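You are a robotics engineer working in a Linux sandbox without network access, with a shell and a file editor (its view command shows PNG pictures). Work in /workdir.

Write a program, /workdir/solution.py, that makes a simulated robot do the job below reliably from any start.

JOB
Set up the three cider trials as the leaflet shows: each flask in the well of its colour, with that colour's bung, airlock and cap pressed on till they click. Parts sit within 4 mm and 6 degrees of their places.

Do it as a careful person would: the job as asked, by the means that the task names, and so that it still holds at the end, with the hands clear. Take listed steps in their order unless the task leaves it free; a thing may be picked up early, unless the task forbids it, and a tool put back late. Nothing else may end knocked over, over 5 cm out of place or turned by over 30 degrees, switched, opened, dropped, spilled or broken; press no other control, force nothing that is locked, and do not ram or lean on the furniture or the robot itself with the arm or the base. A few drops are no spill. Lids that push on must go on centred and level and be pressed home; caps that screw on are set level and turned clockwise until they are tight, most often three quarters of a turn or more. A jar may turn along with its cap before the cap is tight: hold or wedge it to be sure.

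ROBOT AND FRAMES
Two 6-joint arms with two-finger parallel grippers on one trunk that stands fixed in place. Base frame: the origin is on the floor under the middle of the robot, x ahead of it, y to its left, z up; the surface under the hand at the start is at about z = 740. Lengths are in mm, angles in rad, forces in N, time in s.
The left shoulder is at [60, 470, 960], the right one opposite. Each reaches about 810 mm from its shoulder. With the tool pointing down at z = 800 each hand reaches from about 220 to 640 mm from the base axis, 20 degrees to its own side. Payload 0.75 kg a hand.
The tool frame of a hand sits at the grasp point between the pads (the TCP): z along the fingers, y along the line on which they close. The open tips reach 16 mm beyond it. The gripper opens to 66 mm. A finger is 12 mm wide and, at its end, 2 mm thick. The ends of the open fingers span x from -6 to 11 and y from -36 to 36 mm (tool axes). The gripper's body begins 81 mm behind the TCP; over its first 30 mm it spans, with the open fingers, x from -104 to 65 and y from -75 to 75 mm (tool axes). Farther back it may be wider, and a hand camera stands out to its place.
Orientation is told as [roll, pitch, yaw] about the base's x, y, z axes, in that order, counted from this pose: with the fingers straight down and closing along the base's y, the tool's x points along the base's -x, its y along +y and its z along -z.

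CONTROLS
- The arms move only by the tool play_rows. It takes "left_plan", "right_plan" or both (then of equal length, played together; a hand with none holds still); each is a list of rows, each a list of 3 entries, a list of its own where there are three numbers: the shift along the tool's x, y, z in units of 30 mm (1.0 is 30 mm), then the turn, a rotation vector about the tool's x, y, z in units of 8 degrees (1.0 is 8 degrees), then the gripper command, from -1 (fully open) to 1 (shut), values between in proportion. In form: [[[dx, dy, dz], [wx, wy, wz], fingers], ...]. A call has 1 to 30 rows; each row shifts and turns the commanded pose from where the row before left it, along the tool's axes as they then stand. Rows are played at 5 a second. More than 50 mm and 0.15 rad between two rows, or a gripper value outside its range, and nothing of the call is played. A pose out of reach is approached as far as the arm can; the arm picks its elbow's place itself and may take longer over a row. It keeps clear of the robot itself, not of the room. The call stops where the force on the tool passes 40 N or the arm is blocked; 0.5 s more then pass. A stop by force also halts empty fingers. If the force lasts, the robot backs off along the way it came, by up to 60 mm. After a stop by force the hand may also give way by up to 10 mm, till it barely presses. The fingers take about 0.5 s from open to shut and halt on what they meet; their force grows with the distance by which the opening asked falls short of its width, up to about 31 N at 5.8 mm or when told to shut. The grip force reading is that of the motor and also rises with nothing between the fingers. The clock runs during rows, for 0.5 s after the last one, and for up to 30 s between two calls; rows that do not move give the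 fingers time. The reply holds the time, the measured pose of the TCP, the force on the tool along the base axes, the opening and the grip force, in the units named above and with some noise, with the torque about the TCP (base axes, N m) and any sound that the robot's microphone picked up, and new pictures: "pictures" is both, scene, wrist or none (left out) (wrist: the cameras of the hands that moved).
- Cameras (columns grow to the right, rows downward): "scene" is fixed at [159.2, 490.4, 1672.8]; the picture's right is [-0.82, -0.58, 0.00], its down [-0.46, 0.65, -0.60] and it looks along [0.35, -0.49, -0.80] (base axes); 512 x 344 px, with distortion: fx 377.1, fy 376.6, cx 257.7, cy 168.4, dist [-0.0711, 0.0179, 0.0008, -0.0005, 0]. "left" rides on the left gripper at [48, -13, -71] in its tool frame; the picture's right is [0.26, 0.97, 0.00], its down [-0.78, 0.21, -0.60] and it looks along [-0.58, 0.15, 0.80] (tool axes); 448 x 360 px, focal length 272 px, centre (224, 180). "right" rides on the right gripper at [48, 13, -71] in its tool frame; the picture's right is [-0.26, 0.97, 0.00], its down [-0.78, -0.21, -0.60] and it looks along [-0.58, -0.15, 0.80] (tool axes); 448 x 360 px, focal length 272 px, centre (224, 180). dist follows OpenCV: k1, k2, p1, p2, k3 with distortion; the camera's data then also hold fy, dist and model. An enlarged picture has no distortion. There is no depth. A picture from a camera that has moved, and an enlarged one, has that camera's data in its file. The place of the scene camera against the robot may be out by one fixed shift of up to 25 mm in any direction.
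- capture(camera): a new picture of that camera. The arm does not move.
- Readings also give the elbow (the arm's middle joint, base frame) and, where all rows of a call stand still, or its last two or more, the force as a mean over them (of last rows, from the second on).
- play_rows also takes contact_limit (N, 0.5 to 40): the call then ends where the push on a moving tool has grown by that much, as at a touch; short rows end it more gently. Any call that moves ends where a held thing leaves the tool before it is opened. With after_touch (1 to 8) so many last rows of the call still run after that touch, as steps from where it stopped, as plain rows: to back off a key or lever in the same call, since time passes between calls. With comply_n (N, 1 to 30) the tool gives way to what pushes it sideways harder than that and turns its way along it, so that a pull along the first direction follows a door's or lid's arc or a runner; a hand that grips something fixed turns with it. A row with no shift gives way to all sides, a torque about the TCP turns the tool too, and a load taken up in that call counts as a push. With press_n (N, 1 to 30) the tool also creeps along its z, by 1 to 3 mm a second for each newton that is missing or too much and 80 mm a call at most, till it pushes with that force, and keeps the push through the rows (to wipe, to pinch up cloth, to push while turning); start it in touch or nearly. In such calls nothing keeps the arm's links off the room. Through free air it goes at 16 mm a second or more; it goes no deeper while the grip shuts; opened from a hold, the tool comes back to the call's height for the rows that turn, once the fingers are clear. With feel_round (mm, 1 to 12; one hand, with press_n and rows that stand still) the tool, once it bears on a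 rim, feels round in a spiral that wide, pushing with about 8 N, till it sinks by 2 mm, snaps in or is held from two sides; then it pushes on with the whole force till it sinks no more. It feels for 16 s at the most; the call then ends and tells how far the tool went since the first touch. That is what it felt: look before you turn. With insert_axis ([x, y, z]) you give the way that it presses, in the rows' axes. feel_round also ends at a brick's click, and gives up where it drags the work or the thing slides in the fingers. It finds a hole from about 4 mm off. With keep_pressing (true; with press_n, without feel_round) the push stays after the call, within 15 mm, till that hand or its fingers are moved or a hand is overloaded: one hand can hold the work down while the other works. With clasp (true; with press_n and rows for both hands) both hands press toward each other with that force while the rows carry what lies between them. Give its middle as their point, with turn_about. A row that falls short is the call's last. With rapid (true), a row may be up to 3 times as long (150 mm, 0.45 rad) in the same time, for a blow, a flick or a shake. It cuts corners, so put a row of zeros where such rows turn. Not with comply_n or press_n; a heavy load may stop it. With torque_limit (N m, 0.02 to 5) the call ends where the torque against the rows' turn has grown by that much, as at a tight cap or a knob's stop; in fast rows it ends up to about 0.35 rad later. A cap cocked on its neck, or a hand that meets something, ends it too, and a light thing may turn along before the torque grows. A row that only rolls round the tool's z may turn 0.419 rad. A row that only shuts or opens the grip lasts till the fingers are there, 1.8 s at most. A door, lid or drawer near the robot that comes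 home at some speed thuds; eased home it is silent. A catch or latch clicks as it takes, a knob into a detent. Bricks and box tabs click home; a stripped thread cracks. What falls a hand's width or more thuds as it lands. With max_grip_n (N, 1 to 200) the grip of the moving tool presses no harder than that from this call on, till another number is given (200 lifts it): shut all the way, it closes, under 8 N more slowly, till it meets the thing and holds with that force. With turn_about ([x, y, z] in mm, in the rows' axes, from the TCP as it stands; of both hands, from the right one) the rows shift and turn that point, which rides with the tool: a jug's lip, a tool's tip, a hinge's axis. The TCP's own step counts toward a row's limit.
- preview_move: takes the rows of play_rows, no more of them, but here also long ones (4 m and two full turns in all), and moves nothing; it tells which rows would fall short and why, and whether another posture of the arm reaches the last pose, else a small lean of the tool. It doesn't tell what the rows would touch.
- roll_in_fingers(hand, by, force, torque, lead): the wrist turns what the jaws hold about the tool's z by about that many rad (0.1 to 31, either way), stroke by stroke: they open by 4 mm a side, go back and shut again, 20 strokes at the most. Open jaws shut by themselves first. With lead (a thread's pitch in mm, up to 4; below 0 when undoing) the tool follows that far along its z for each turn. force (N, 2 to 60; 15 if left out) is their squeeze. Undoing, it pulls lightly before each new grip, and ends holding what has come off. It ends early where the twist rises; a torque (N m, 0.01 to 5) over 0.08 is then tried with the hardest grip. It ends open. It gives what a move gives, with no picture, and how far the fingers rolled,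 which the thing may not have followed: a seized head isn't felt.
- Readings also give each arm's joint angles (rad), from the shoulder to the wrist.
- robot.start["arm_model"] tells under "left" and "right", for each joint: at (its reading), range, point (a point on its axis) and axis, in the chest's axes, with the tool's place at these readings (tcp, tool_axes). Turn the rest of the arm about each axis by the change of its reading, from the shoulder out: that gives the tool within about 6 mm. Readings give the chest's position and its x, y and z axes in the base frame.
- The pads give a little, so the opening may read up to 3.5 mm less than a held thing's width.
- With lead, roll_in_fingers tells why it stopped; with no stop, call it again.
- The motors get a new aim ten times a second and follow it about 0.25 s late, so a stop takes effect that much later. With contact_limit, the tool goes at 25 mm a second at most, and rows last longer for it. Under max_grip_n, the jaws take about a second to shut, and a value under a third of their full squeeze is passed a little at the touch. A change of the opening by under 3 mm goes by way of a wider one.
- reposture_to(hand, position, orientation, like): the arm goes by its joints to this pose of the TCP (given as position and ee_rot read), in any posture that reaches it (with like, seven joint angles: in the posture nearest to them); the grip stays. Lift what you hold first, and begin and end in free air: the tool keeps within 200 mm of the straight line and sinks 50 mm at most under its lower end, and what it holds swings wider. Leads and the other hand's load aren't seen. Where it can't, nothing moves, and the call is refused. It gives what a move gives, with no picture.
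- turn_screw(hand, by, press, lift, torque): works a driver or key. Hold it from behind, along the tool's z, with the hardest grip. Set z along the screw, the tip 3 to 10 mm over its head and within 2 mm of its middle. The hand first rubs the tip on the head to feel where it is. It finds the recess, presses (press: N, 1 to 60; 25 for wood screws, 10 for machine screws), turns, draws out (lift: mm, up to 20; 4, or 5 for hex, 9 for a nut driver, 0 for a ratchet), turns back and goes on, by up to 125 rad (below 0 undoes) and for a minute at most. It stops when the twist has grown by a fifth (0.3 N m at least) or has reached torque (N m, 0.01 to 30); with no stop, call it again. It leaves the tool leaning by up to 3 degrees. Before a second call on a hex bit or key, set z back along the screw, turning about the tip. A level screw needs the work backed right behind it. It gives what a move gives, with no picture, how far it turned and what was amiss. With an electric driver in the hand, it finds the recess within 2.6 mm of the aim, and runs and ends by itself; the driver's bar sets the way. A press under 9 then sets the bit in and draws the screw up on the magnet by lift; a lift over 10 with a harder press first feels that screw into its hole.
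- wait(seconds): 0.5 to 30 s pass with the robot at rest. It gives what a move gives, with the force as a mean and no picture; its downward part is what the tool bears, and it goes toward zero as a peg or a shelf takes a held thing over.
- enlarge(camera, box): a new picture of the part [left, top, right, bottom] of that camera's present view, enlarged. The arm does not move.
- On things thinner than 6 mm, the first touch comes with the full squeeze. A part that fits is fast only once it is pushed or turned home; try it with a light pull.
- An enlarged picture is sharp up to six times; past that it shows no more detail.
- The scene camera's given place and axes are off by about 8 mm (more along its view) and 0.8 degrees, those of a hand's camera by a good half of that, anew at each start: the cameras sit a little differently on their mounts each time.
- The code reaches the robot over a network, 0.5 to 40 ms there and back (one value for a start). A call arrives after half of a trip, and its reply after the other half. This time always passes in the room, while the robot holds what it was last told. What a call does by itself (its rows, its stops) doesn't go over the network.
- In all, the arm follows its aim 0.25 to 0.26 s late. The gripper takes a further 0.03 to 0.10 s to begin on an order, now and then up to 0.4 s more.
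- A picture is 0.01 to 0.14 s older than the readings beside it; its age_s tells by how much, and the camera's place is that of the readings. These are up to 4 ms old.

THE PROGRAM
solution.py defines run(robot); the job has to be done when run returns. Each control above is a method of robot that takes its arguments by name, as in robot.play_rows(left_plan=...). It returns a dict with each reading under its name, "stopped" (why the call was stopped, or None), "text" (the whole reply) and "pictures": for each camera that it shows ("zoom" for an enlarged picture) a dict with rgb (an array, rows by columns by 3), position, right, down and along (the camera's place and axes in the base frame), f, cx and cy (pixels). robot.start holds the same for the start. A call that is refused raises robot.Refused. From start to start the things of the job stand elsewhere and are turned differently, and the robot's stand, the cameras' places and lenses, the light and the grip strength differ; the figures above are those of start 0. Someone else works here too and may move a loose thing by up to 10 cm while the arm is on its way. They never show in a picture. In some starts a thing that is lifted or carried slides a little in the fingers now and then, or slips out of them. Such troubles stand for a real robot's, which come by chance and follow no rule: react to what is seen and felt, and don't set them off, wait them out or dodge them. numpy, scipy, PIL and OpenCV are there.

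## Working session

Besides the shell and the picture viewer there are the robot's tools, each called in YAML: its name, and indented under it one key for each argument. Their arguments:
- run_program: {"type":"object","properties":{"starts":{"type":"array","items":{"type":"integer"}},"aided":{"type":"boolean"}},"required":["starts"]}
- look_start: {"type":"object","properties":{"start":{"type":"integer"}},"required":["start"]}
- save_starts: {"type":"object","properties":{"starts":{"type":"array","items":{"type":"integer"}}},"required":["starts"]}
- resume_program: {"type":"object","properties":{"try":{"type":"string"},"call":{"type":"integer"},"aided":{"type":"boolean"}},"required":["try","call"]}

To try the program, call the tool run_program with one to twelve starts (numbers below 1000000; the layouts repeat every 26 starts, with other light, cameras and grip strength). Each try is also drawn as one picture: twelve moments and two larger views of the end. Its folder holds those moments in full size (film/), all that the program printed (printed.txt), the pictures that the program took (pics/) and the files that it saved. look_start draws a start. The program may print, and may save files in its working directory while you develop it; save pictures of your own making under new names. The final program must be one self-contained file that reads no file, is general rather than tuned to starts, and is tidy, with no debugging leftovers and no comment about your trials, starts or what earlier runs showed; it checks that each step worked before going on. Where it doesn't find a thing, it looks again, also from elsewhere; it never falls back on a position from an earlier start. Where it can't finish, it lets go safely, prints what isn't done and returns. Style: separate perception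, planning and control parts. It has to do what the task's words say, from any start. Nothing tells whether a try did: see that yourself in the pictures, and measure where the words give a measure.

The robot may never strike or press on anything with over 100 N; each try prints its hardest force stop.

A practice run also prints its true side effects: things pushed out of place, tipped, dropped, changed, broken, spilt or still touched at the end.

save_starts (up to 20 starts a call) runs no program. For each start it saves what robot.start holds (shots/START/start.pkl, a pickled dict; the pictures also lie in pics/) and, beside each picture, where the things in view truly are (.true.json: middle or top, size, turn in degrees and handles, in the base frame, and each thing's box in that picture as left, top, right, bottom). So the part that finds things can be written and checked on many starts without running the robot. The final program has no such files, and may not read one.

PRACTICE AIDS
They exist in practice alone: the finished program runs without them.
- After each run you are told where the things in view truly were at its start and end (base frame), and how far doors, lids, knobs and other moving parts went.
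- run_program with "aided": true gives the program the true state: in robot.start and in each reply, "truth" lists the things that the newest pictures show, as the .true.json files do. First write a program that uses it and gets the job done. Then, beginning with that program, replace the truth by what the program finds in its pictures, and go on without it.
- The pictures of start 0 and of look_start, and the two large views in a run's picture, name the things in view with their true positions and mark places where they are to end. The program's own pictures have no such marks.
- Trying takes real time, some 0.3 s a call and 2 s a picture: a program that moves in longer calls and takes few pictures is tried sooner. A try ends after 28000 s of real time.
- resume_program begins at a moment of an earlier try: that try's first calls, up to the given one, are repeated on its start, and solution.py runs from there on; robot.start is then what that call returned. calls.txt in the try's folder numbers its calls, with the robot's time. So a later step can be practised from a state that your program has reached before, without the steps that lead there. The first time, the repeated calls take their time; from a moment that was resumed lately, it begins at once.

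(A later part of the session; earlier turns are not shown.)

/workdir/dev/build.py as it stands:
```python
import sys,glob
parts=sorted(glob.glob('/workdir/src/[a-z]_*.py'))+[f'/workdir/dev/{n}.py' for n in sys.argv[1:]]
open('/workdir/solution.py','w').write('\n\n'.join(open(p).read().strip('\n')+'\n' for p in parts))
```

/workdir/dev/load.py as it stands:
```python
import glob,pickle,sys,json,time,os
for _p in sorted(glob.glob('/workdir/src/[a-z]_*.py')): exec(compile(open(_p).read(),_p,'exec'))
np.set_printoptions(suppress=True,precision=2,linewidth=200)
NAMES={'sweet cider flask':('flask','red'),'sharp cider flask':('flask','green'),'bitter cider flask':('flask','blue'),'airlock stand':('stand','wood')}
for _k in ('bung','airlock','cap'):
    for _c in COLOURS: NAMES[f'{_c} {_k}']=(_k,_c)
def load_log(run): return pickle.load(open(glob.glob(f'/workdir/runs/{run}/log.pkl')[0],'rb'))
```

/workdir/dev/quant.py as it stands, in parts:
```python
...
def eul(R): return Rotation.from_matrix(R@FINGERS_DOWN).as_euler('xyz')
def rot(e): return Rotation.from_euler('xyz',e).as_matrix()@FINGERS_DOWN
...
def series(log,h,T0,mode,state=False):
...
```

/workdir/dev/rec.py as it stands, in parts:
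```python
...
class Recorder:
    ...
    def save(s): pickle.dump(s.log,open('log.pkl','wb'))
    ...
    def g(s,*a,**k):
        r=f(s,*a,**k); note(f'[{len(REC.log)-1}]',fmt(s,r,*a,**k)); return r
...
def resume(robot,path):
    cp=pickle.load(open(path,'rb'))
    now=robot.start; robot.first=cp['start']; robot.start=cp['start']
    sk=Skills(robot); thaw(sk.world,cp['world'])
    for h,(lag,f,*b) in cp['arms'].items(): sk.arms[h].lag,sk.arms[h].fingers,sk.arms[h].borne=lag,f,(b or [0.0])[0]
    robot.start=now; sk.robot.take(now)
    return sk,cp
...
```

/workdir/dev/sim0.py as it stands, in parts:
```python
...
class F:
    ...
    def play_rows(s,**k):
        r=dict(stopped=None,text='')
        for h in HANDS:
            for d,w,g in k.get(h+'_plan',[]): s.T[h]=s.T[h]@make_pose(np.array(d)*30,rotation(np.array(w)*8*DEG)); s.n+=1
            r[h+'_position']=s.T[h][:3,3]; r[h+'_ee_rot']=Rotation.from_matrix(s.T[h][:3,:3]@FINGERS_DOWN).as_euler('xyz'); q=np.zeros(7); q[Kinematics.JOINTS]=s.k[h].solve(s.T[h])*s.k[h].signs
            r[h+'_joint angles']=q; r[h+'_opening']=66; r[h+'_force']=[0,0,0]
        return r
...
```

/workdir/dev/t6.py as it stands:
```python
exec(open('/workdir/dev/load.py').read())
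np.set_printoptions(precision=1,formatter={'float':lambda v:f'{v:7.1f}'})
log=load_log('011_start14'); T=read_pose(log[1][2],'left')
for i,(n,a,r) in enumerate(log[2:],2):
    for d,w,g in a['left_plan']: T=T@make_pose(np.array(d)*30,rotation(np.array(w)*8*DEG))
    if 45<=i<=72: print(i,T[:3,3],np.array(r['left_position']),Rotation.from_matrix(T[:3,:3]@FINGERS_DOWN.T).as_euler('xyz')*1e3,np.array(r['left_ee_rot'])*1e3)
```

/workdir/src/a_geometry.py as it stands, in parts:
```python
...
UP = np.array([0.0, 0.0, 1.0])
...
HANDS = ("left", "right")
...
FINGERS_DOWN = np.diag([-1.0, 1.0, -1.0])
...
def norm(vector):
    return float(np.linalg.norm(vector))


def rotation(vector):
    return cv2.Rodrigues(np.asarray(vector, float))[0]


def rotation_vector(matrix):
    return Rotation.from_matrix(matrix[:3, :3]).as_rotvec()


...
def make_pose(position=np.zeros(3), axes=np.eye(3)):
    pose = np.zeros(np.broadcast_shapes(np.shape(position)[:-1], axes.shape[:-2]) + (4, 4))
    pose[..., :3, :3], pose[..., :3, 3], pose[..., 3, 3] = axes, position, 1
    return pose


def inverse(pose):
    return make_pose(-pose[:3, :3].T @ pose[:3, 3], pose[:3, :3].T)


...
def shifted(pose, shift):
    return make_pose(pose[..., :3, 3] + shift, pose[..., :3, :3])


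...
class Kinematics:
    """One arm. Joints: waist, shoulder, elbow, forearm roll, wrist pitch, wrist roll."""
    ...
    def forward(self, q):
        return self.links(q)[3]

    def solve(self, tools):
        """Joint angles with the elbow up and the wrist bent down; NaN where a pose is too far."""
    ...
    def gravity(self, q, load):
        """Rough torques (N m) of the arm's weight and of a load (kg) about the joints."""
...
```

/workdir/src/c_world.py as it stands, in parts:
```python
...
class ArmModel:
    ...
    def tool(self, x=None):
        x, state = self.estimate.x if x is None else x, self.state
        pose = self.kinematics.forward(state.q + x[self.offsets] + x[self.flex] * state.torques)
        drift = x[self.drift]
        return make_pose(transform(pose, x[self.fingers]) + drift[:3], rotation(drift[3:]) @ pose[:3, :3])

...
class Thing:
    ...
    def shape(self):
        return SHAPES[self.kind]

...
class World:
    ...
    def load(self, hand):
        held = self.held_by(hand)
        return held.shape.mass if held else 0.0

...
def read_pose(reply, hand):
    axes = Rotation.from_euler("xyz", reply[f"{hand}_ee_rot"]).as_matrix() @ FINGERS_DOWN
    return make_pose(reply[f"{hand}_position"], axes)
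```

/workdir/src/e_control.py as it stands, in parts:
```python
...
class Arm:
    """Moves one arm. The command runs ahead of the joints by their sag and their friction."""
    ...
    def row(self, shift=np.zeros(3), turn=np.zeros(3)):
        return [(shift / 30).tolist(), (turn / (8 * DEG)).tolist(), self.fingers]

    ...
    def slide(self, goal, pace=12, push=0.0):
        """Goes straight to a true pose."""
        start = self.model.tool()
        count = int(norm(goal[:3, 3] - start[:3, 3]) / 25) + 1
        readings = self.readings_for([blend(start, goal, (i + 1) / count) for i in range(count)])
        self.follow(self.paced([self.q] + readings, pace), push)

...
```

View /workdir/dev/ramp.png

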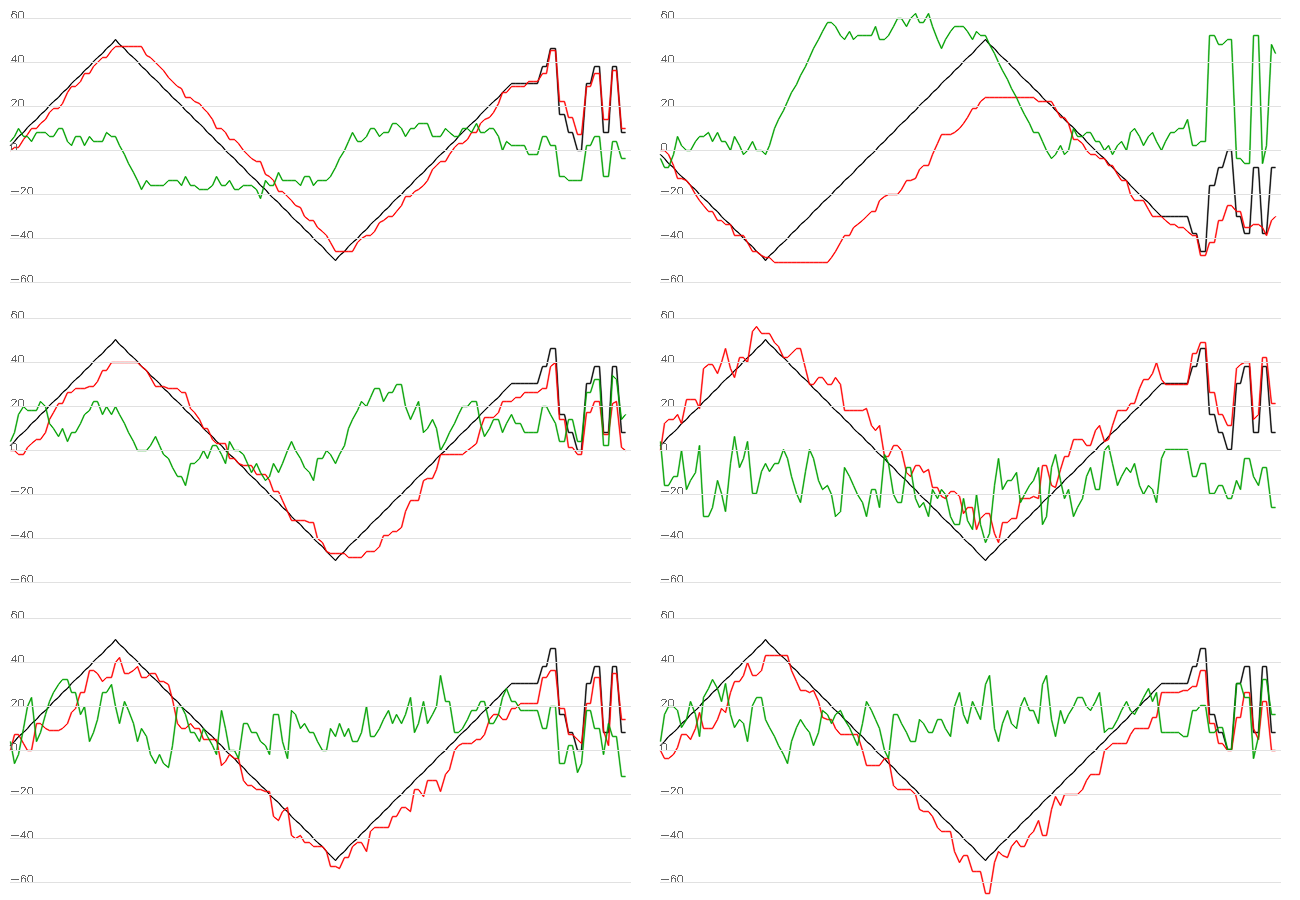

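```bash
cd /workdir; sed -i 's/45<=i<=72/40<=i<=76/' dev/t6.py; python dev/t6.py
```

```text
40 [  500.8    21.8   977.0] [  505.2    26.3   994.3] [   98.8  -723.6  -842.5] [  101.0  -758.0  -834.0]
41 [  500.2    20.2   976.9] [  504.1    24.8   994.4] [   94.4  -725.9  -839.9] [  101.0  -759.0  -838.0]
42 [  499.6    18.6   976.7] [  503.1    23.7   991.9] [   90.0  -728.0  -837.3] [  101.0  -756.0  -838.0]
43 [  499.0    16.9   976.5] [  503.6    22.1   992.6] [   85.5  -730.2  -834.7] [   94.0  -759.0  -831.0]
44 [  498.4    15.3   976.3] [  502.6    20.1   992.1] [   81.0  -732.4  -832.1] [   77.0  -759.0  -816.0]
45 [  497.8    13.7   976.2] [  501.9    18.9   992.7] [   76.5  -734.5  -829.5] [   77.0  -761.0  -820.0]
46 [  497.2    12.1   976.0] [  501.9    16.5   992.5] [   72.0  -736.7  -826.8] [   77.0  -768.0  -822.0]
47 [  496.5    10.5   975.8] [  501.5    15.9   992.3] [   67.5  -738.8  -824.1] [   79.0  -766.0  -825.0]
48 [  495.9     8.9   975.6] [  500.9    13.7   992.7] [   62.9  -740.8  -821.3] [   71.0  -770.0  -817.0]
49 [  495.3     7.3   975.5] [  499.2    11.9   992.8] [   58.3  -742.9  -818.6] [   66.0  -770.0  -814.0]
50 [  494.6     5.7   975.3] [  499.5     9.6   993.6] [   53.6  -745.0  -815.8] [   54.0  -782.0  -806.0]
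51 [  494.0     4.1   975.1] [  498.6     8.8   992.6] [   49.0  -747.0  -813.0] [   52.0  -779.0  -806.0]
52 [  493.4     2.5   974.9] [  498.2     6.8   991.8] [   44.3  -749.0  -810.2] [   56.0  -777.0  -812.0]
53 [  492.7     0.9   974.7] [  497.2     5.7   991.2] [   39.6  -751.0  -807.3] [   38.0  -777.0  -799.0]
54 [  492.1    -0.7   974.6] [  496.4     4.4   990.9] [   34.9  -753.0  -804.4] [   38.0  -777.0  -801.0]
55 [  491.4    -2.3   974.4] [  496.6     2.2   992.5] [   30.2  -754.9  -801.5] [   33.0  -789.0  -794.0]
56 [  490.7    -3.9   974.2] [  495.8     1.2   992.7] [   25.4  -756.9  -798.6] [   30.0  -790.0  -791.0]
57 [  490.1    -5.4   974.1] [  495.1     0.4   992.0] [   20.6  -758.8  -795.6] [   28.0  -789.0  -792.0]
58 [  489.4    -7.0   973.9] [  493.4    -2.5   990.9] [   15.8  -760.7  -792.7] [   14.0  -789.0  -783.0]
59 [  488.7    -8.6   973.7] [  493.4    -2.8   991.1] [   10.9  -762.6  -789.7] [   12.0  -791.0  -782.0]
60 [  488.0   -10.2   973.5] [  491.4    -4.9   990.3] [    6.0  -764.4  -786.6] [   16.0  -791.0  -791.0]
61 [  487.3   -11.7   973.4] [  491.4    -5.7   990.5] [    1.2  -766.3  -783.6] [   10.0  -791.0  -782.0]
62 [  486.7   -13.3   973.2] [  491.5    -8.9   992.2] [   -3.8  -768.1  -780.5] [    2.0  -803.0  -777.0]
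63 [  486.0   -14.9   973.0] [  489.6   -11.0   992.1] [   -8.7  -769.9  -777.4] [    2.0  -805.0  -782.0]
64 [  485.3   -16.4   972.8] [  488.9   -12.2   990.2] [  -13.7  -771.7  -774.3] [  -11.0  -802.0  -770.0]
65 [  484.6   -18.0   972.7] [  488.9   -13.8   988.8] [  -18.7  -773.4  -771.1] [  -16.0  -799.0  -766.0]
66 [  483.9   -19.6   972.5] [  488.9   -16.6   990.5] [  -23.7  -775.2  -767.9] [  -26.0  -812.0  -757.0]
67 [  483.1   -21.1   972.3] [  487.9   -18.0   990.5] [  -28.7  -776.9  -764.7] [  -26.0  -811.0  -761.0]
68 [  482.4   -22.7   972.2] [  487.5   -18.4   989.9] [  -33.8  -778.6  -761.5] [  -23.0  -810.0  -764.0]
69 [  481.7   -24.2   972.0] [  486.7   -19.6   990.1] [  -38.9  -780.2  -758.3] [  -32.0  -813.0  -756.0]
70 [  481.0   -25.8   971.8] [  485.0   -21.4   988.9] [  -44.0  -781.9  -755.0] [  -38.0  -812.0  -749.0]
71 [  480.2   -27.3   971.6] [  484.6   -22.1   988.5] [  -49.1  -783.5  -751.7] [  -47.0  -812.0  -743.0]
72 [  479.5   -28.9   971.5] [  483.9   -24.1   988.1] [  -54.3  -785.1  -748.4] [  -44.0  -813.0  -750.0]
73 [  478.8   -30.4   971.3] [  483.9   -25.1   987.6] [  -59.4  -786.7  -745.0] [  -51.0  -813.0  -742.0]
74 [  478.0   -31.9   971.1] [  482.6   -27.2   988.6] [  -64.6  -788.3  -741.7] [  -66.0  -815.0  -729.0]
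75 [  477.3   -33.5   971.0] [  481.9   -29.4   988.2] [  -69.8  -789.8  -738.3] [  -60.0  -820.0  -740.0]
76 [  476.5   -35.0   970.8] [  480.8   -30.9   987.7] [  -75.1  -791.3  -734.9] [  -68.0  -820.0  -729.0]
```

```bash
cd /workdir; cat > dev/quant2.py <<'E'
exec(open('/workdir/dev/quant.py').read().split("if __name__")[0])
def ortho(a,b,i,j):
    a=a/norm(a); b=b-a*(a@b); b/=norm(b); M=np.zeros((3,3)); M[:,i]=a; M[:,j]=b; k=3-i-j; M[:,k]=np.cross(M[:,(k+1)%3],M[:,(k+2)%3]); return M
def svd(M): u,_,v=np.linalg.svd(M); return u@v
H={'none':lambda R:R,'eul':lambda R:rot(eul(R).round(2)),
 'quat':lambda R:Rotation.from_quat(Rotation.from_matrix(R).as_quat().round(2)).as_matrix(),
 'zy':lambda R:ortho(R[:,2].round(2),R[:,1].round(2),2,1),'zx':lambda R:ortho(R[:,2].round(2),R[:,0].round(2),2,0),
 'xy':lambda R:ortho(R[:,0].round(2),R[:,1].round(2),0,1),
 'svd':lambda R:svd(R.round(2)),'rv':lambda R:rotation(rotation_vector(R).round(2)),'rv0':lambda R:rotation(rotation_vector(R@FINGERS_DOWN).round(2))@FINGERS_DOWN}
def quant(T,mode): return make_pose(T[:3,3],H[mode](T[:3,:3]))
if __name__=='__main__':
  for run in ('013_start4','013_start14'):
    log=load_log(run)
    for h in HANDS:
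        P=read_pose(log[0][2],h)
        for name,T0 in (('meas',P),('zero',make_pose(P[:3,3]+[0,0,5],FINGERS_DOWN))):
          print(run,h,name,end=' ')
          for mode in H:
            S=[s for s in series(log,h,T0,mode) if s['grip']<10]
            res=[]
            for j in (3,4,5):
                d=[(np.clip((b['q']-b['q0'])[j]*200,-1,1)-np.clip((a['q']-a['q0'])[j]*200,-1,1),(b['c']-b['q']-a['c']+a['q'])[j]*1e3,b['g'][j]-a['g'][j]) for a,b in zip(S,S[1:]) if b['i']-a['i']<4]
                d=np.array(d); A=d[:,[0,2]]; co=np.linalg.lstsq(A,d[:,1],rcond=None)[0]; res.append(np.mean(np.abs(A@co-d[:,1])))
            print(mode,f'{np.mean(res):.1f}',end=' ')
          print()
E
python dev/quant2.py
```

```text
013_start4 left meas none 6.0 eul 8.0 quat 11.8 zy 6.9 zx 7.1 xy 8.2 svd 6.7 rv 6.7 rv0 7.0 
013_start4 left zero none 4.9 eul 7.0 quat 10.9 zy 6.4 zx 6.4 xy 6.8 svd 6.0 rv 6.3 rv0 7.4 
013_start4 right meas none 6.9 eul 9.0 quat 9.8 zy 7.6 zx 7.5 xy 8.1 svd 7.5 rv 7.8 rv0 8.8 
013_start4 right zero none 7.0 eul 8.7 quat 11.6 zy 8.4 zx 8.5 xy 7.8 svd 7.4 rv 8.6 rv0 8.5 
013_start14 left meas none 4.7 eul 7.3 quat 8.5 zy 5.9 zx 5.9 xy 7.3 svd 5.5 rv 6.0 rv0 6.0 
013_start14 left zero none 3.8 eul 5.6 quat 8.5 zy 5.9 zx 5.9 xy 6.5 svd 5.4 rv 5.5 rv0 5.7 
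013_start14 right meas none 3.8 eul 4.4 quat 4.3 zy 3.8 zx 4.0 xy 4.0 svd 3.6 rv 4.3 rv0 5.1 
013_start14 right zero none 2.8 eul 3.4 quat 4.2 zy 3.8 zx 3.7 xy 3.6 svd 3.4 rv 3.4 rv0 2.9 
```

```bash
cd /workdir; cat > dev/quant3.py <<'E'
exec(open('/workdir/dev/load.py').read())
np.set_printoptions(linewidth=250)
log=load_log('011_start14'); Rs=np.array([read_pose(r,'left')[:3,:3] for n,a,r in log[42:77]])
def show(n,V):
    D=(np.diff(V,axis=0)*1e3).round().astype(int)
    for j in range(D.shape[1]): print(f'{n}{j}',' '.join(f'{v:3d}' for v in D[:,j]))
R=Rotation.from_matrix(Rs)
show('q',R.as_quat(canonical=True)); show('rv',R.as_rotvec()); show('r0',Rotation.from_matrix(Rs@FINGERS_DOWN).as_rotvec()); show('m',Rs.reshape(-1,9))
show('e',Rotation.from_matrix(Rs@FINGERS_DOWN).as_euler('xyz'))
E
python dev/quant3.py
```

```text
q0  -2  -3   2   0   1  -2   0  -2   1   2  -2   1  -3  -1   1  -1   0   3  -3  -2   2  -3  -1  -3   2   1  -2  -2  -1   2  -2  -3   3  -3
q1   0   2  -1  -2   0   0   0  -1   0   0   1   0  -1   0   0   1   0  -1   1  -2  -1   2   1  -2  -1   0   0   1   0  -1   1   1  -2   1
q2  -2  -5  -1  -2   1  -3  -2  -6   0   1  -5   0  -3  -1  -1  -4  -1   0  -1  -5  -1  -3  -1  -5  -1   1  -3  -1  -3   0  -2  -4   0  -1
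q3   0  -2   1   3  -1   1  -1   3  -2  -1  -2   0   5   0  -1  -2   1   0   0   4   0  -3  -2   5  -1   0   0  -1  -1   0  -1  -1   2   0
rv0  -5  -8   4  -1   3  -6  -1  -7   2   5  -5   2 -10  -2   3  -3  -1   8  -7  -6   5  -5  -1  -9   5   2  -5  -4  -2   6  -5  -7   8  -8
rv1   1   7  -3  -7   0   0   1  -7   3  -1   5  -1  -8   0   1   3  -1  -3   3  -9  -4   7   4  -9  -1   0   0   3   2  -3   3   2  -8   4
rv2  -6 -12  -3  -4   2  -7  -4 -15  -1   3 -14  -1  -7  -2  -2 -12  -3   0  -3 -11  -3  -8  -3 -12  -2   2  -7  -3  -7   0  -4 -11   0  -4
r00  -5 -10  -2  -4   1  -6  -3 -13  -1   2 -11  -1  -7  -2  -2  -9  -2   0  -2 -10  -3  -6  -2 -10  -1   2  -6  -2  -6   0  -3  -9  -1  -3
r01  -1   5  -2  -6   1  -1   2  -8   4   1   5   0 -10   0   2   4  -1   0   1  -9  -1   6   4 -10   1   0  -1   2   2  -1   1   1  -5   1
r02   4   8  -4  -1  -2   5   1   5  -1  -4   5  -2   6   2  -2   3   0  -7   6   3  -4   6   1   6  -4  -2   4   4   2  -5   5   6  -8   7
m0  -2  -8   3   4   1  -2  -2   2  -1   2  -7   1   2  -1   0  -4   1   4  -4   4   3  -7  -3   2   1   1  -2  -4  -3   4  -4  -5   8  -5
m1  -1  -2   3   1   1  -2   0   0   1   2   0   1  -3  -1   2   1   0   4  -3   0   4  -2   0  -1   3   1  -1  -2   0   3  -2  -2   5  -4
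m2   0  -5  -1   3  -1   0  -2   1  -3  -1  -6  -1   6   0  -2  -5   0  -2   0   3  -2  -5  -3   4  -3   0  -1  -1  -3  -1  -1  -3   1   0
m3  -5  -7   1  -3   2  -6  -1 -10   2   4  -6   1 -10  -2   1  -4  -2   4  -4  -9   1  -4  -1 -11   2   2  -5  -3  -3   3  -4  -8   3  -6
m4   2   3  -3  -1  -1   2   0   0  -1  -2   1  -1   3   1  -2  -1   0  -4   3   0  -4   2   0   1  -3  -1   1   2  -1  -3   2   1  -5   3
m5  -3  -4  -3  -5   1  -4  -2 -11   0   1  -6  -1  -6  -1  -1  -5  -2  -2   0  -9  -4  -2   0  -9  -2   1  -4   0  -3  -2  -1  -5  -4   0
m6  -2   0  -1  -5   1  -3   0  -9   2   1   0   0  -9  -1   1   0  -1   0   0  -8  -1   2   2  -9   1   1  -2   1   0  -1   0  -1  -3   0
m7  -5 -12   0   0   2  -6  -4  -9  -1   3 -13   0  -4  -2  -1 -10  -1   3  -4  -6   0  -9  -4  -7   0   2  -6  -4  -6   2  -5 -10   4  -5
m8   2  -1   1   5  -1   2   0   8  -2  -1  -1   0   8   1  -1   0   1   0   0   9   1  -2  -2  10  -1  -1   2  -1   0   1   0   2   3   0
e0  -7 -17   0   0   2  -8  -5 -12  -2   4 -18   0  -5  -3  -2 -14  -2   4  -6  -8   0 -13  -5 -10   0   3  -9  -6  -9   3  -7 -15   6  -8
e1  -3   0  -2  -7   2  -4   0 -12   3   2   0   0 -12  -1   1   0  -2   0   0 -12  -2   3   3 -13   1   1  -3   1   0  -1   0  -2  -5   0
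e2   7  15  -4  -2  -3   8   3   8   0  -6  13  -2   7   3  -1   9   1  -9   9   5  -5  12   4   9  -4  -3   8   7   6  -7   8  13 -11  11
```

```bash
cd /workdir; cat > dev/p4.py <<'E'
def run(robot):
    global REC
    REC=robot=Recorder(robot); out=[]
    try:
        sk,cp=resume(robot,'/workdir/runs/012_start14/cp_airlock.pkl'); w=sk.world
        arm=sk.arms['left']; k=arm.kinematics
        arm.slide(shifted(arm.model.tool(),UP*50))
        R=arm.model.tool()[:3,:3]
        robot.wait(seconds=30)
        def go(tag,d,w):
            r=robot.play_rows(left_plan=[arm.row(R.T@np.array(d,float),np.array(w,float))],pictures='none')
            out.append((tag,read_pose(r,'left'),r['left_joint angles'],r['clock']))
        for i in range(70): go('z',[0,0,0],[0,0,0.001])
        go('skip',[10,10,0],[0,0,0])
        for i in range(30): go('p',[0.2,0.2,0],[0,0,0])
        pickle.dump(out,open('ramp.pkl','wb'))
    finally: robot.save()
E
python dev/build.py rec p4
```

```text
(no output)
```

resume_program:
  try: "012_start14"
  call: 160

```text
start 14: the program ran to its end; ended at 354 s after 103 calls; force stops 0; side effects: tf airlock green is still touched; picture: runs/018_start14/film.png
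truly, at the start (base frame, mm): sweet cider flask middle [370.0, -194.0, 805.0], turned -63.0 degrees; sharp cider flask middle [608.0, -291.0, 805.0], turned 54.0 degrees; bitter cider flask middle [446.0, -402.0, 805.0], turned -115.0 degrees; red bung middle [399.0, 273.0, 754.0], turned 152.0 degrees; red airlock middle [438.0, 192.0, 756.0], turned 174.0 degrees; red cap middle [380.0, 343.0, 748.0], turned -33.0 degrees; green bung middle [617.0, 147.0, 754.0], turned 18.0 degrees; green airlock middle [684.0, 305.0, 756.0], turned 170.0 degrees; green cap middle [316.0, -26.0, 748.0], turned 13.0 degrees; blue bung middle [279.0, 275.0, 754.0], turned 22.0 degrees; blue airlock middle [484.0, 331.0, 756.0], turned -179.0 degrees; blue cap middle [386.0, -46.0, 748.0], turned 87.0 degrees; airlock stand middle [595.0, 285.0, 750.0], turned -90.0 degrees
truly, at the end (base frame, mm): sweet cider flask middle [370.0, -194.0, 805.0], turned -63.0 degrees; sharp cider flask middle [496.0, 1.0, 815.0], turned 84.0 degrees; bitter cider flask middle [446.0, -402.0, 805.0], turned -115.0 degrees; red bung middle [399.0, 273.0, 754.0], turned 152.0 degrees; red airlock middle [438.0, 192.0, 756.0], turned 174.0 degrees; red cap middle [380.0, 343.0, 748.0], turned -33.0 degrees; green bung middle [496.0, 1.0, 881.0], turned 19.0 degrees; green airlock middle [511.0, 16.0, 998.0], turned 58.0 degrees; green cap middle [316.0, -26.0, 748.0], turned 13.0 degrees; blue bung middle [279.0, 275.0, 754.0], turned 22.0 degrees; blue airlock middle [484.0, 331.0, 756.0], turned -179.0 degrees; blue cap middle [386.0, -46.0, 748.0], turned 87.0 degrees; cider trial leaflet middle [802.0, -2.0, 873.0], turned -91.0 degrees; airlock stand middle [595.0, 285.0, 750.0], turned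 -90.0 degrees
```

```bash
cd /workdir; cat > dev/quant3.py <<'E'
exec(open('/workdir/dev/load.py').read())
out=pickle.load(open('runs/018_start14/ramp.pkl','rb')); print(out[0][1])
for i,(a,b) in enumerate(zip(out,out[1:])):
    w=rotation_vector(b[1]@inverse(a[1]))*1e3
    if b[0]=='z' and norm(w)>2.5: print(i,'base',w.round(),'tool',(a[1][:3,:3].T@w).round(),'eul',((Rotation.from_matrix(b[1][:3,:3]@FINGERS_DOWN).as_euler('xyz')-Rotation.from_matrix(a[1][:3,:3]@FINGERS_DOWN).as_euler('xyz'))*1e3).round(),((np.array(b[2])-a[2])*1e3).round()[[0,1,3,4,5,6]],(b[1]-a[1])[:3,3].round(1))
print(np.array([(b[1]-a[1])[:3,3] for a,b in zip(out,out[1:]) if b[0]=='p']).T.round(1))
E
python dev/quant3.py
```

```text
[[  -0.43    0.78    0.45  496.5 ]
 [   0.58    0.63   -0.53    4.4 ]
 [  -0.69    0.03   -0.72 1009.4 ]
 [   0.      0.      0.      1.  ]]
5 base [ 4.  3. -2.] tool [1. 5. 2.] eul [ 0.  5. -2.] [0. 0. 0. 0. 5. 0.] [-0.6  0.8 -0.7]
6 base [-1. -4.  0.] tool [-2. -3.  1.] eul [ 3. -3. -2.] [ 0.  0.  0. -2. -2.  0.] [ 0.4 -0.1  0.4]
13 base [ 5. -4. -7.] tool [0. 1. 9.] eul [  9.   2. -13.] [ 0.  0.  0. -2.  0. -7.] [0.1 0.2 0. ]
20 base [-4. -9. -6.] tool [ 1. -9.  7.] eul [  7.  -9. -11.] [  0.   0.   0.   4.  -9. -10.] [ 0.5 -1.4  1.6]
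23 base [ 9. -6. -0.] tool [-7.  3.  7.] eul [ 14.   4. -10.] [  0.   0.   0. -11.   0.   0.] [ 0.8  1.4 -0.4]
31 base [-0.  1. -7.] tool [ 5. -0.  4.] eul [-1. -0. -6.] [ 0.  0.  0.  7.  0. -9.] [-0.8 -1.1  0.1]
38 base [ 9. -4.  0.] tool [-6.  4.  6.] eul [12.  5. -8.] [ 0.  0.  0. -9.  3. -2.] [ 0.3  1.2 -0.6]
39 base [ 2.  1. -2.] tool [1. 2. 2.] eul [ 0.  2. -2.] [0. 0. 0. 0. 0. 2.] [-0.1  0.2  0. ]
41 base [-0. -1.  3.] tool [-2. -1. -2.] eul [ 1. -1.  2.] [ 0.  0.  0. -1.  0.  0.] [0.1 0.2 0. ]
42 base [ 1.  2. -6.] tool [4. 2. 4.] eul [-1.  2. -5.] [ 0.  0.  0.  7.  2. -7.] [-0.8 -0.3 -0.1]
43 base [-1.  1. -2.] tool [ 3. -0.  1.] eul [-2. -0. -1.] [ 0.  0. -2.  0.  2.  0.] [0.  0.  0.1]
52 base [ 1. -8. -6.] tool [-1. -5.  9.] eul [ 10.  -4. -13.] [ 0.  0.  0. -1. -6. -7.] [ 0.7 -0.2  0.7]
55 base [ 3. -1. -1.] tool [-1.  2.  2.] eul [ 3.  2. -3.] [ 0.  0.  0. -2. -1.  0.] [0.2 0.3 0. ]
63 base [ 6. -2. -5.] tool [0. 3. 7.] eul [ 6.  4. -9.] [ 0.  0.  0.  0.  3. -7.] [-0.2  0.3 -0.3]
[[ 0.1  0.  -0.1  0.   0.   0.1  0.   0.2  0.1  0.6  0.1  0.   0.1  0.1  0.1  0.   0.5  0.1  0.7  0.1  0.1  0.1  0.6 -0.3  0.1  0.2  0.1  0.1  0.   0.1]
 [ 0.   0.  -0.2  0.2  0.1  0.  -0.1  0.1  0.   0.5  0.2  0.   0.   0.   0.1 -0.1  0.6  0.   0.8  0.   0.1  0.   0.3  0.2  0.   0.   0.   0.   0.   0. ]
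 [ 0.2  0.2  0.1 -0.1  0.2  0.1  0.2  0.2  0.2  0.   0.1  0.1  0.1  0.1  0.1  0.4 -0.1  0.1  0.1  0.1  0.1  0.1  0.1 -0.1  0.2  0.1  0.2  0.1  0.2  0.1]]
```

```bash
cd /workdir; cat > dev/tau.py <<'E'
exec(open('/workdir/dev/quant.py').read().split("if __name__")[0])
def jac(k,q):
    T=k.forward(q); J=[]
    for d in np.eye(6)*1e-5:
        U=k.forward(q+d); J.append(np.concatenate([(U-T)[:3,3]/1e3,rotation_vector(U@inverse(T))])/1e-5)
    return np.array(J).T
for run in ('013_start4','013_start14','013_start1','013_start7'):
    log=load_log(run); st=log[0][2]
    for h in HANDS:
        k=Kinematics(st['arm_model'][h],np.array(st['chest position'])); P=read_pose(st,h)
        q=k.solve(P); T0=k.forward(q-Arm.OWN_SAG*k.gravity(q,0))
        S=series(log,h,T0,0)
        tau=np.array([jac(k,s['q']).T@np.concatenate([s['F'],s['M']]) for s in S]); lag=np.array([s['c']-s['q'] for s in S])*1e3; g=np.array([s['g'] for s in S])
        print(run,h,len(S),end=': ')
        for j in range(6):
            A=np.column_stack([np.diff(tau[:,j]),np.diff(g[:,j])]); y=np.diff(lag[:,j]); near=np.abs(np.diff([s['q'] for s in S],axis=0)).max(axis=1)<0.5
            co=np.linalg.lstsq(A[near],y[near],rcond=None)[0]
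            print(f'| {co[0]:5.1f} {co[1]:5.1f} ±{np.std((A@co-y)[near]):3.1f}/{np.std(y[near]):4.1f} t{np.percentile(np.abs(tau[:,j]),75):.2f}',end='')
        print()
E
python dev/tau.py
```

```text
013_start4 left 72: |  -7.2   0.0 ±8.2/ 8.5 t0.35|  -4.0  15.7 ±11.4/15.2 t0.52|  -7.7 -10.0 ±7.7/14.1 t1.41|   5.3 -64.4 ±4.6/ 6.6 t0.14|   2.2 -15.9 ±6.3/ 6.5 t1.13| -102.4   0.0 ±8.2/ 9.9 t0.03
013_start4 right 127: |  -0.1   0.0 ±4.5/ 4.5 t0.41|  -4.6   3.3 ±12.1/14.4 t0.91|  -2.6 -15.1 ±8.5/ 9.3 t1.28|  -1.9 -84.0 ±3.2/ 3.3 t0.13|  -0.8   2.9 ±7.2/ 7.2 t0.92| -83.6   0.0 ±5.1/ 6.2 t0.05
013_start14 left 160: |  -0.2   0.0 ±4.0/ 4.0 t0.27|  -6.9  27.6 ±10.2/13.6 t0.85|  -4.5 -12.2 ±4.9/ 6.8 t0.94|   2.5  44.0 ±5.5/ 5.5 t0.11|  -1.7 -30.6 ±3.9/ 4.2 t0.58| -29.5   0.0 ±6.9/ 7.0 t0.04
013_start14 right 49: |  -1.4   0.0 ±2.9/ 2.9 t0.28|  -5.2   9.6 ±10.0/14.7 t1.66|  -3.1 -10.4 ±5.7/ 7.0 t1.16|  -3.8 -283.3 ±2.5/ 2.7 t0.13|  -5.3 -31.9 ±4.5/ 5.5 t0.59| -72.6   0.0 ±4.1/ 5.3 t0.05
013_start1 left 61: |  -1.5   0.0 ±3.2/ 3.3 t0.31|  -3.0  26.7 ±10.1/12.4 t1.24|  -3.2 -23.9 ±7.0/ 8.6 t1.21|   1.2   0.6 ±3.2/ 3.2 t0.12|  -2.9 -16.6 ±6.4/ 7.1 t0.62| -44.7   0.0 ±5.3/ 5.9 t0.05
013_start1 right 120: |  -1.1   0.0 ±4.0/ 4.1 t0.35|  -5.0  10.7 ±13.3/16.0 t2.17|  -4.4 -19.5 ±7.9/ 9.7 t1.13| -14.3 -25.5 ±5.2/ 8.0 t0.23|  -2.5 -26.9 ±6.5/ 6.8 t0.64| -27.2   0.0 ±4.9/ 5.3 t0.05
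013_start7 left 46: |  -2.9   0.0 ±4.9/ 5.1 t0.41|  -7.3  28.6 ±10.7/15.8 t0.80|  -5.9  15.3 ±7.7/10.0 t1.07|  -9.7 -110.5 ±7.8/ 8.0 t0.15|   0.6  21.9 ±5.9/ 6.0 t0.72| -18.8   0.0 ±8.4/ 8.4 t0.04
013_start7 right 73: |  -2.6   0.0 ±4.9/ 5.0 t0.30|  -4.3  -2.9 ±12.1/13.8 t2.23|  -3.9 -20.6 ±7.8/ 9.3 t1.23|  -4.2 -15.0 ±3.6/ 3.7 t0.14|  -3.7  -4.0 ±5.5/ 5.9 t0.73| -51.0   0.0 ±4.4/ 5.4 t0.06
```

```bash
cd /workdir; cat > dev/tau2.py <<'E'
exec(open('/workdir/dev/quant.py').read().split("if __name__")[0])
np.set_printoptions(precision=1,formatter={'float':lambda v:f'{v:6.1f}'})
for run,h,lo,hi in (('013_start4','left',214,228),('013_start4','right',185,214),('013_start14','left',0,999),('013_start14','right',0,999),('013_start1','right',0,999),('013_start1','left',0,999)):
    log=load_log(run); st=log[0][2]
    k=Kinematics(st['arm_model'][h],np.array(st['chest position'])); P=read_pose(st,h)
    q=k.solve(P); T0=k.forward(q-Arm.OWN_SAG*k.gravity(q,0))
    S=series(log,h,T0,0); n=0
    for a,s in zip(S,S[1:]+S[-1:]):
        op=log[s['i']][2][h+'_opening']
        if lo<=a['i']<=hi and s['grip']>10 and 33.2<op<37 and n<9:
            for x in ([a,s] if a['grip']<10 else [s]):
                n+=1
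                print(run,h,x['i'],'dq',(x['q']-x['q0'])[1:5]*1e3,'lag',(x['c']-x['q']+Arm.OWN_SAG*x['g'])[1:5]*1e3,'g/kg',(k.gravity(x['q'],1)-x['g'])[1:5],'g',x['g'][1:3],'F',x['F'],op)
E
python dev/tau2.py
```

```text
013_start4 left 224 dq [   0.1   -1.6    2.6  -10.8] lag [  -5.2   11.1    3.1   -8.1] g/kg [   6.9    4.0    0.1    1.1] g [   9.1    3.7] F [   2.4   -5.1   -1.0] 34.4
013_start4 left 225 dq [   0.2   -1.9    5.2    6.4] lag [  -5.4   13.0   -2.2  -14.5] g/kg [   6.8    4.0    0.0    1.1] g [   9.1    3.7] F [  -0.9    0.9    0.1] 34.4
013_start4 left 226 dq [ -11.0  -87.2   -2.0  116.5] lag [ -39.8   -8.9    4.5  -15.5] g/kg [   6.8    4.0    0.1    1.1] g [   9.1    3.7] F [  -0.3   -2.2   -7.3] 34.4
013_start4 left 226 dq [ -11.0  -87.2   -2.0  116.5] lag [ -39.8   -8.9    4.5  -15.5] g/kg [   6.8    4.0    0.1    1.1] g [   9.1    3.7] F [  -0.3   -2.2   -7.3] 34.4
013_start4 right 192 dq [  20.0    7.2    2.6  -18.1] lag [   9.3   12.6    4.7   -6.7] g/kg [   5.8    3.4   -0.1    0.6] g [   7.9    3.4] F [   0.5   -0.1    1.2] 34.8
013_start4 right 193 dq [  -1.6    6.4    2.5   -8.7] lag [  10.8    6.3    2.2    2.0] g/kg [   5.8    3.4   -0.1    0.7] g [   7.9    3.4] F [  -0.7    0.8    5.5] 34.8
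013_start4 right 194 dq [ -39.4  -56.5   -4.0  113.7] lag [ -32.8  -17.5    4.8    0.3] g/kg [   5.8    3.5   -0.1    0.6] g [   7.8    3.5] F [   1.1   -0.1   -7.8] 34.8
013_start4 right 196 dq [ 245.0 -560.0  -52.1  296.0] lag [   8.9  -28.9   -1.0    4.0] g/kg [   6.3    3.6    0.0    0.7] g [   8.7    3.6] F [  -5.3   -7.5   -6.2] 34.8
013_start4 right 197 dq [  24.7   25.5    1.7  -49.3] lag [   3.2   -7.2   -0.9   -1.2] g/kg [   6.3    3.6    0.0    0.7] g [   8.7    3.6] F [  -4.2   -3.2   -5.3] 34.8
013_start4 right 204 dq [  -2.6   35.5    2.0  -26.0] lag [ -35.2   15.7   -0.1  -15.7] g/kg [   6.3    3.6    0.0    0.6] g [   8.8    3.6] F [   5.7    7.0   -5.0] 34.8
013_start4 right 206 dq [  -6.1   50.2    1.4  -47.2] lag [ -40.1   12.7    0.4  -12.9] g/kg [   6.3    3.6   -0.0    0.6] g [   8.7    3.6] F [   8.2    8.6   -5.6] 34.8
013_start4 right 207 dq [  -0.7   10.9    2.1  -17.5] lag [ -40.5   23.8   -2.4  -22.2] g/kg [   6.3    3.6   -0.0    0.7] g [   8.7    3.6] F [   5.9    6.0   -5.3] 34.8
013_start4 right 208 dq [   1.3    8.1   -5.5   -6.0] lag [ -42.3   25.7    0.2  -23.3] g/kg [   6.3    3.6    0.0    0.7] g [   8.7    3.6] F [   6.1    5.8   -5.7] 34.8
013_start14 right 67 dq [  16.1   15.1    1.5  -23.4] lag [  15.5   -2.9    1.0    9.3] g/kg [   5.7    3.4    0.0    0.7] g [   7.7    3.4] F [   1.0    0.1    0.7] 33.3
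013_start14 right 68 dq [   1.7   -2.0    0.7    3.3] lag [  13.9   -0.9    0.2    6.0] g/kg [   5.7    3.4    0.0    0.7] g [   7.7    3.4] F [   0.1    0.2    3.0] 33.3
013_start14 right 97 dq [  18.2    7.7    1.2  -19.5] lag [  12.5    9.3    5.0   -4.8] g/kg [   4.0    1.4    0.4   -1.3] g [   7.7    2.7] F [   0.4    1.0    1.4] 34.7
013_start14 right 98 dq [   0.0    2.1    0.3   -2.1] lag [  12.4    7.2    4.7   -2.8] g/kg [   4.0    1.4    0.4   -1.3] g [   7.7    2.7] F [   2.1    1.7    5.2] 34.7
013_start14 right 99 dq [ -51.5  -37.7  -11.9   99.6] lag [ -29.3  -10.0   -7.0   10.0] g/kg [   4.0    1.5    0.4   -1.3] g [   7.6    2.8] F [  -0.2   -0.5   -7.8] 34.7
013_start1 right 138 dq [  -2.0   -4.9    0.0    8.7] lag [  -3.0    3.8    3.3   -1.5] g/kg [   4.9    2.1    1.1   -0.8] g [   8.4    3.1] F [  -2.4   -0.1   -0.8] 33.4
013_start1 right 139 dq [  -0.1   -0.1   -0.2    0.2] lag [  -2.9    3.8    3.6   -1.7] g/kg [   4.9    2.1    1.1   -0.8] g [   8.4    3.1] F [  -0.1    0.8   -0.1] 33.4
013_start1 right 140 dq [ -33.5  -66.8  -34.0   95.2] lag [ -38.7    2.3   -6.8   -2.2] g/kg [   4.9    2.1    1.1   -0.7] g [   8.4    3.1] F [   1.0    0.6   -7.3] 33.4
013_start1 right 142 dq [ -20.1   25.2   11.8  -29.9] lag [ -33.7    9.8   -1.7   -4.7] g/kg [   4.9    2.1    1.1   -0.7] g [   8.3    3.1] F [   9.0    3.6   -6.2] 33.4
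013_start1 right 143 dq [  18.7   39.8   16.5  -51.3] lag [   1.7    9.4   -1.9   -8.0] g/kg [   4.9    2.1    1.1   -0.7] g [   8.3    3.1] F [   1.0    0.4   -4.0] 33.4
013_start1 right 144 dq [  24.3    8.0    4.5  -24.1] lag [   6.1    5.2   -2.3    0.9] g/kg [   4.9    2.1    1.1   -0.8] g [   8.4    3.1] F [  -0.3   -0.4   -4.1] 33.4
013_start1 right 145 dq [   4.8    4.3    4.5   -2.2] lag [  16.9   20.6   22.4  -16.9] g/kg [   4.9    2.1    1.1   -0.8] g [   8.4    3.1] F [   1.2    0.0    8.1] 33.4
013_start1 right 217 dq [  23.2   15.9   -0.5  -31.2] lag [   7.7   10.0   -4.6   -9.0] g/kg [   3.8    2.4   -0.0   -0.0] g [   5.4    2.8] F [   0.4    0.2    2.0] 34.7
013_start1 right 218 dq [   1.0   -1.2   -0.2    2.2] lag [   6.6   11.2   -4.4  -11.2] g/kg [   3.8    2.4   -0.0   -0.0] g [   5.4    2.8] F [   0.9   -1.0    4.2] 34.7
013_start1 left 62 dq [  -0.4   -4.0    0.8   -7.1] lag [   1.4  -11.2    6.4   -0.7] g/kg [   5.2    3.3    0.1    0.8] g [   6.7    3.2] F [  -0.7    2.4   -0.9] 34.8
013_start1 left 63 dq [  -0.1   -1.9    5.0    3.1] lag [   1.4   -9.2    1.3   -3.9] g/kg [   5.2    3.3    0.1    0.8] g [   6.7    3.2] F [  -0.7    2.5    0.0] 34.8
013_start1 left 64 dq [ -59.0  -55.7    1.8  119.6] lag [ -28.8  -19.5    0.9   -3.8] g/kg [   5.2    3.5    0.1    0.8] g [   6.6    3.4] F [   0.1   -0.9   -7.7] 34.8
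013_start1 left 65 dq [ 424.9 -856.6   14.5  409.7] lag [   8.6  -19.5    2.0   -1.5] g/kg [   6.3    3.7    0.1    0.8] g [   8.5    3.6] F [  -0.4   -0.1   -4.9] 34.8
013_start1 left 66 dq [  16.0   53.4    5.8  -59.5] lag [   8.4  -18.3    3.1    5.0] g/kg [   6.3    3.7    0.1    0.8] g [   8.6    3.6] F [   0.0    0.2   -5.5] 34.8
013_start1 left 73 dq [   1.5   33.9    2.5  -27.8] lag [ -29.1  -11.6   -2.2    1.1] g/kg [   6.3    3.7    0.1    0.7] g [   8.6    3.6] F [   7.9   -8.3   -5.0] 34.8
013_start1 left 75 dq [  -3.5    0.7   -4.6   -2.5] lag [ -29.5   -8.4   -0.4   -4.0] g/kg [   6.3    3.7    0.1    0.8] g [   8.6    3.6] F [   6.7   -7.0   -6.0] 34.8
013_start1 left 76 dq [  -3.5    6.6    0.3   -7.1] lag [ -26.9  -13.4    2.5    2.4] g/kg [   6.3    3.7    0.1    0.8] g [   8.6    3.6] F [   7.0   -7.7   -5.8] 34.8
013_start1 left 77 dq [   1.1   -3.3    7.4   13.2] lag [ -10.0  -22.5   -2.4   -3.6] g/kg [   6.3    3.7    0.1    0.7] g [   8.6    3.6] F [  -2.5    1.9   -6.1] 34.8
```

```bash
cd /workdir; sed -n '/take red flask/,/put_home red flask/p' runs/013_start4/notes.txt | cut -c1-200 | head -60; sed -n '225,233p' runs/013_start4/calls.txt; python - <<'E'
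import pickle
log=pickle.load(open('/workdir/runs/013_start4/log.pkl','rb'))
for i in range(224,240):
    n,a,r=log[i]
    if n=='play_rows': print(i,list(a)[0],len(list(a.values())[0]),r.get('left_position'),r.get('left_joint angles'),r.get('left_force'),r['stopped'])
E
```

```text
take red flask left cost 0.34 open 66 at [ 351. -163.  740.] z [ 0.22 -0.53 -0.82]
[219] open left 66 -> 65.9
[220] travel left n=2 to [ 353. -165.  902.] z [ 0.22 -0.53 -0.82] off [1.7  0.1  1.42] [-0.34  0.16  0.27]
[221] slide left off [ 0.39 -0.5  -2.33] [ 0.23 -0.22 -0.39] F [-0.2  1.9  0.8] 
[222] slide left off [ 0.18  0.65 -4.19] [ 0.23 -0.22 -0.29] F [0.  0.7 1. ] 
[223] slide left off [-0.99  0.96 -2.37] [0.38 0.54 0.35] F [-2.2  3.3  0.4] 
[224] slide left off [ 0.3  -0.75 -0.58] [-0.15 -0.01  0.17] F [ 2.4 -5.1 -1. ] 
[225] open left 0 -> 34.4
[226] slide left off [ -1.34   0.76 -14.91] [ 0.91  0.58 -0.18] F [-0.3 -2.2 -7.3] 
put_home red flask cost 0.62 open 66 z [ 0.46 -0.35 -0.82]
take red flask left cost 0.19 open 66 at [ 328. -113.  740.] z [ 0.13 -0.32 -0.94]
[242] open left 66 -> 65.7
[243] travel left n=2 to [ 331. -116.  902.] z [ 0.13 -0.32 -0.94] off [2.57 0.45 1.39] [-0.03 -0.14  0.1 ]
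[244] slide left off [-0.15 -0.02 -4.05] [0.22 0.19 0.1 ] F [-1.9  6.3  0.9] 
[245] slide left off [ 0.74 -1.73  2.23] [-0.28 -0.11  0.08] F [ 0.6 -0.7  1.7] 
[246] slide left off [-0.46  0.35 -4.65] [0.17 0.17 0.09] F [ 3.3 -5.7 -0.5] 
[247] slide left off [ 0.24  0.95 -2.94] [ 0.42 -0.19  0.02] F [ 1.6 -4.1 -1.9] 
[248] slide left off [-1.37 -0.65 -0.87] [-0.08  0.2  -0.46] F [ 2.  -5.3 -1.7] 
[249] slide left off [-1.27 -0.75 -0.47] [-0.15  0.06 -0.54] F [ 3.3 -4.6 -1. ] 
[250] open left 0 -> 34.8
[251] slide left off [-0.09  1.53 -6.66] [0.51 0.19 0.1 ] F [ 0.9 -1.4 -8.3] 
put_home red flask cost 0.27 open 66 z [ 0.28 -0.21 -0.94]
225 352.9 s play_rows
226 354.8 s play_rows
227 356.6 s play_rows
228 358.6 s play_rows
229 359.3 s play_rows
230 361.1 s play_rows
231 362.6 s play_rows
232 363.9 s play_rows
233 364.9 s play_rows
224 left_plan 2 [351.3, -165.3, 859.2] [1.133, 1.019, 0.0, 0.698, 0.038, 0.808, -0.096] [2.4, -5.1, -1.0] None
225 left_plan 1 [351.2, -164.6, 859.1] [1.133, 1.019, 0.0, 0.696, 0.035, 0.815, -0.093] [-0.9, 0.9, 0.1] None
226 left_plan 7 [349.7, -163.8, 889.5] [1.134, 1.012, 0.0, 0.604, 0.037, 0.934, -0.093] [-0.3, -2.2, -7.3] None
227 left_plan 26 [390.4, -121.2, 865.9] [1.056, 1.011, 0.0, 0.648, 0.017, 1.002, -0.059] [-0.7, 2.3, -5.7] stopped in row 6 (left hand): the arm was blocked; the commanded pose is now the measured one
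228 left_plan 7 [381.8, -126.5, 906.7] [1.072, 1.021, 0.0, 0.487, 0.016, 1.157, -0.052] [-5.0, 8.1, -5.3] None
229 right_plan 1 [381.8, -126.5, 906.8] [1.072, 1.021, 0.0, 0.487, 0.016, 1.157, -0.052] [-4.4, 7.1, -5.8] None
230 left_plan 3 [323.9, -120.5, 856.9] [1.14, 0.812, 0.0, 1.086, 0.054, 0.696, -0.117] [8.2, -17.8, -8.6] None
231 left_plan 3 [324.6, -120.5, 856.9] [1.138, 0.791, 0.0, 1.14, 0.063, 0.623, -0.136] [0.1, -0.1, -0.2] stopped in row 3 (left hand): the arm was blocked; the commanded pose is now the measured one
232 left_plan 3 [327.8, -117.2, 878.7] [1.133, 0.764, 0.0, 1.107, 0.052, 0.7, -0.112] [0.1, -1.2, -7.2] None
233 left_plan 2 [330.9, -121.1, 877.0] [1.133, 0.764, 0.0, 1.129, 0.047, 0.635, -0.113] [0.9, -0.8, -3.9] None
234 left_plan 3 [330.4, -119.9, 865.0] [1.133, 0.773, 0.0, 1.155, 0.051, 0.593, -0.115] [0.3, -0.8, -3.8] None
235 left_plan 2 [329.0, -118.1, 857.0] [1.133, 0.785, 0.0, 1.155, 0.054, 0.6, -0.119] [-0.8, 2.1, 4.9] None
236 left_plan 1 [329.5, -118.4, 857.2] [1.133, 0.785, 0.0, 1.157, 0.049, 0.597, -0.117] [1.0, -0.9, 0.1] None
237 left_plan 7 [327.8, -117.4, 894.5] [1.133, 0.738, 0.0, 1.107, 0.051, 0.71, -0.106] [0.4, -0.6, -1.7] None
238 left_plan 1 [327.9, -117.5, 894.9] [1.133, 0.738, 0.0, 1.107, 0.051, 0.71, -0.106] [0.3, 0.3, -1.9] None
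239 left_plan 11 [295.2, -29.1, 853.5] [1.129, 0.817, 0.0, 0.984, 0.002, 1.339, -0.215] [-1.2, 1.9, 0.3] None
```

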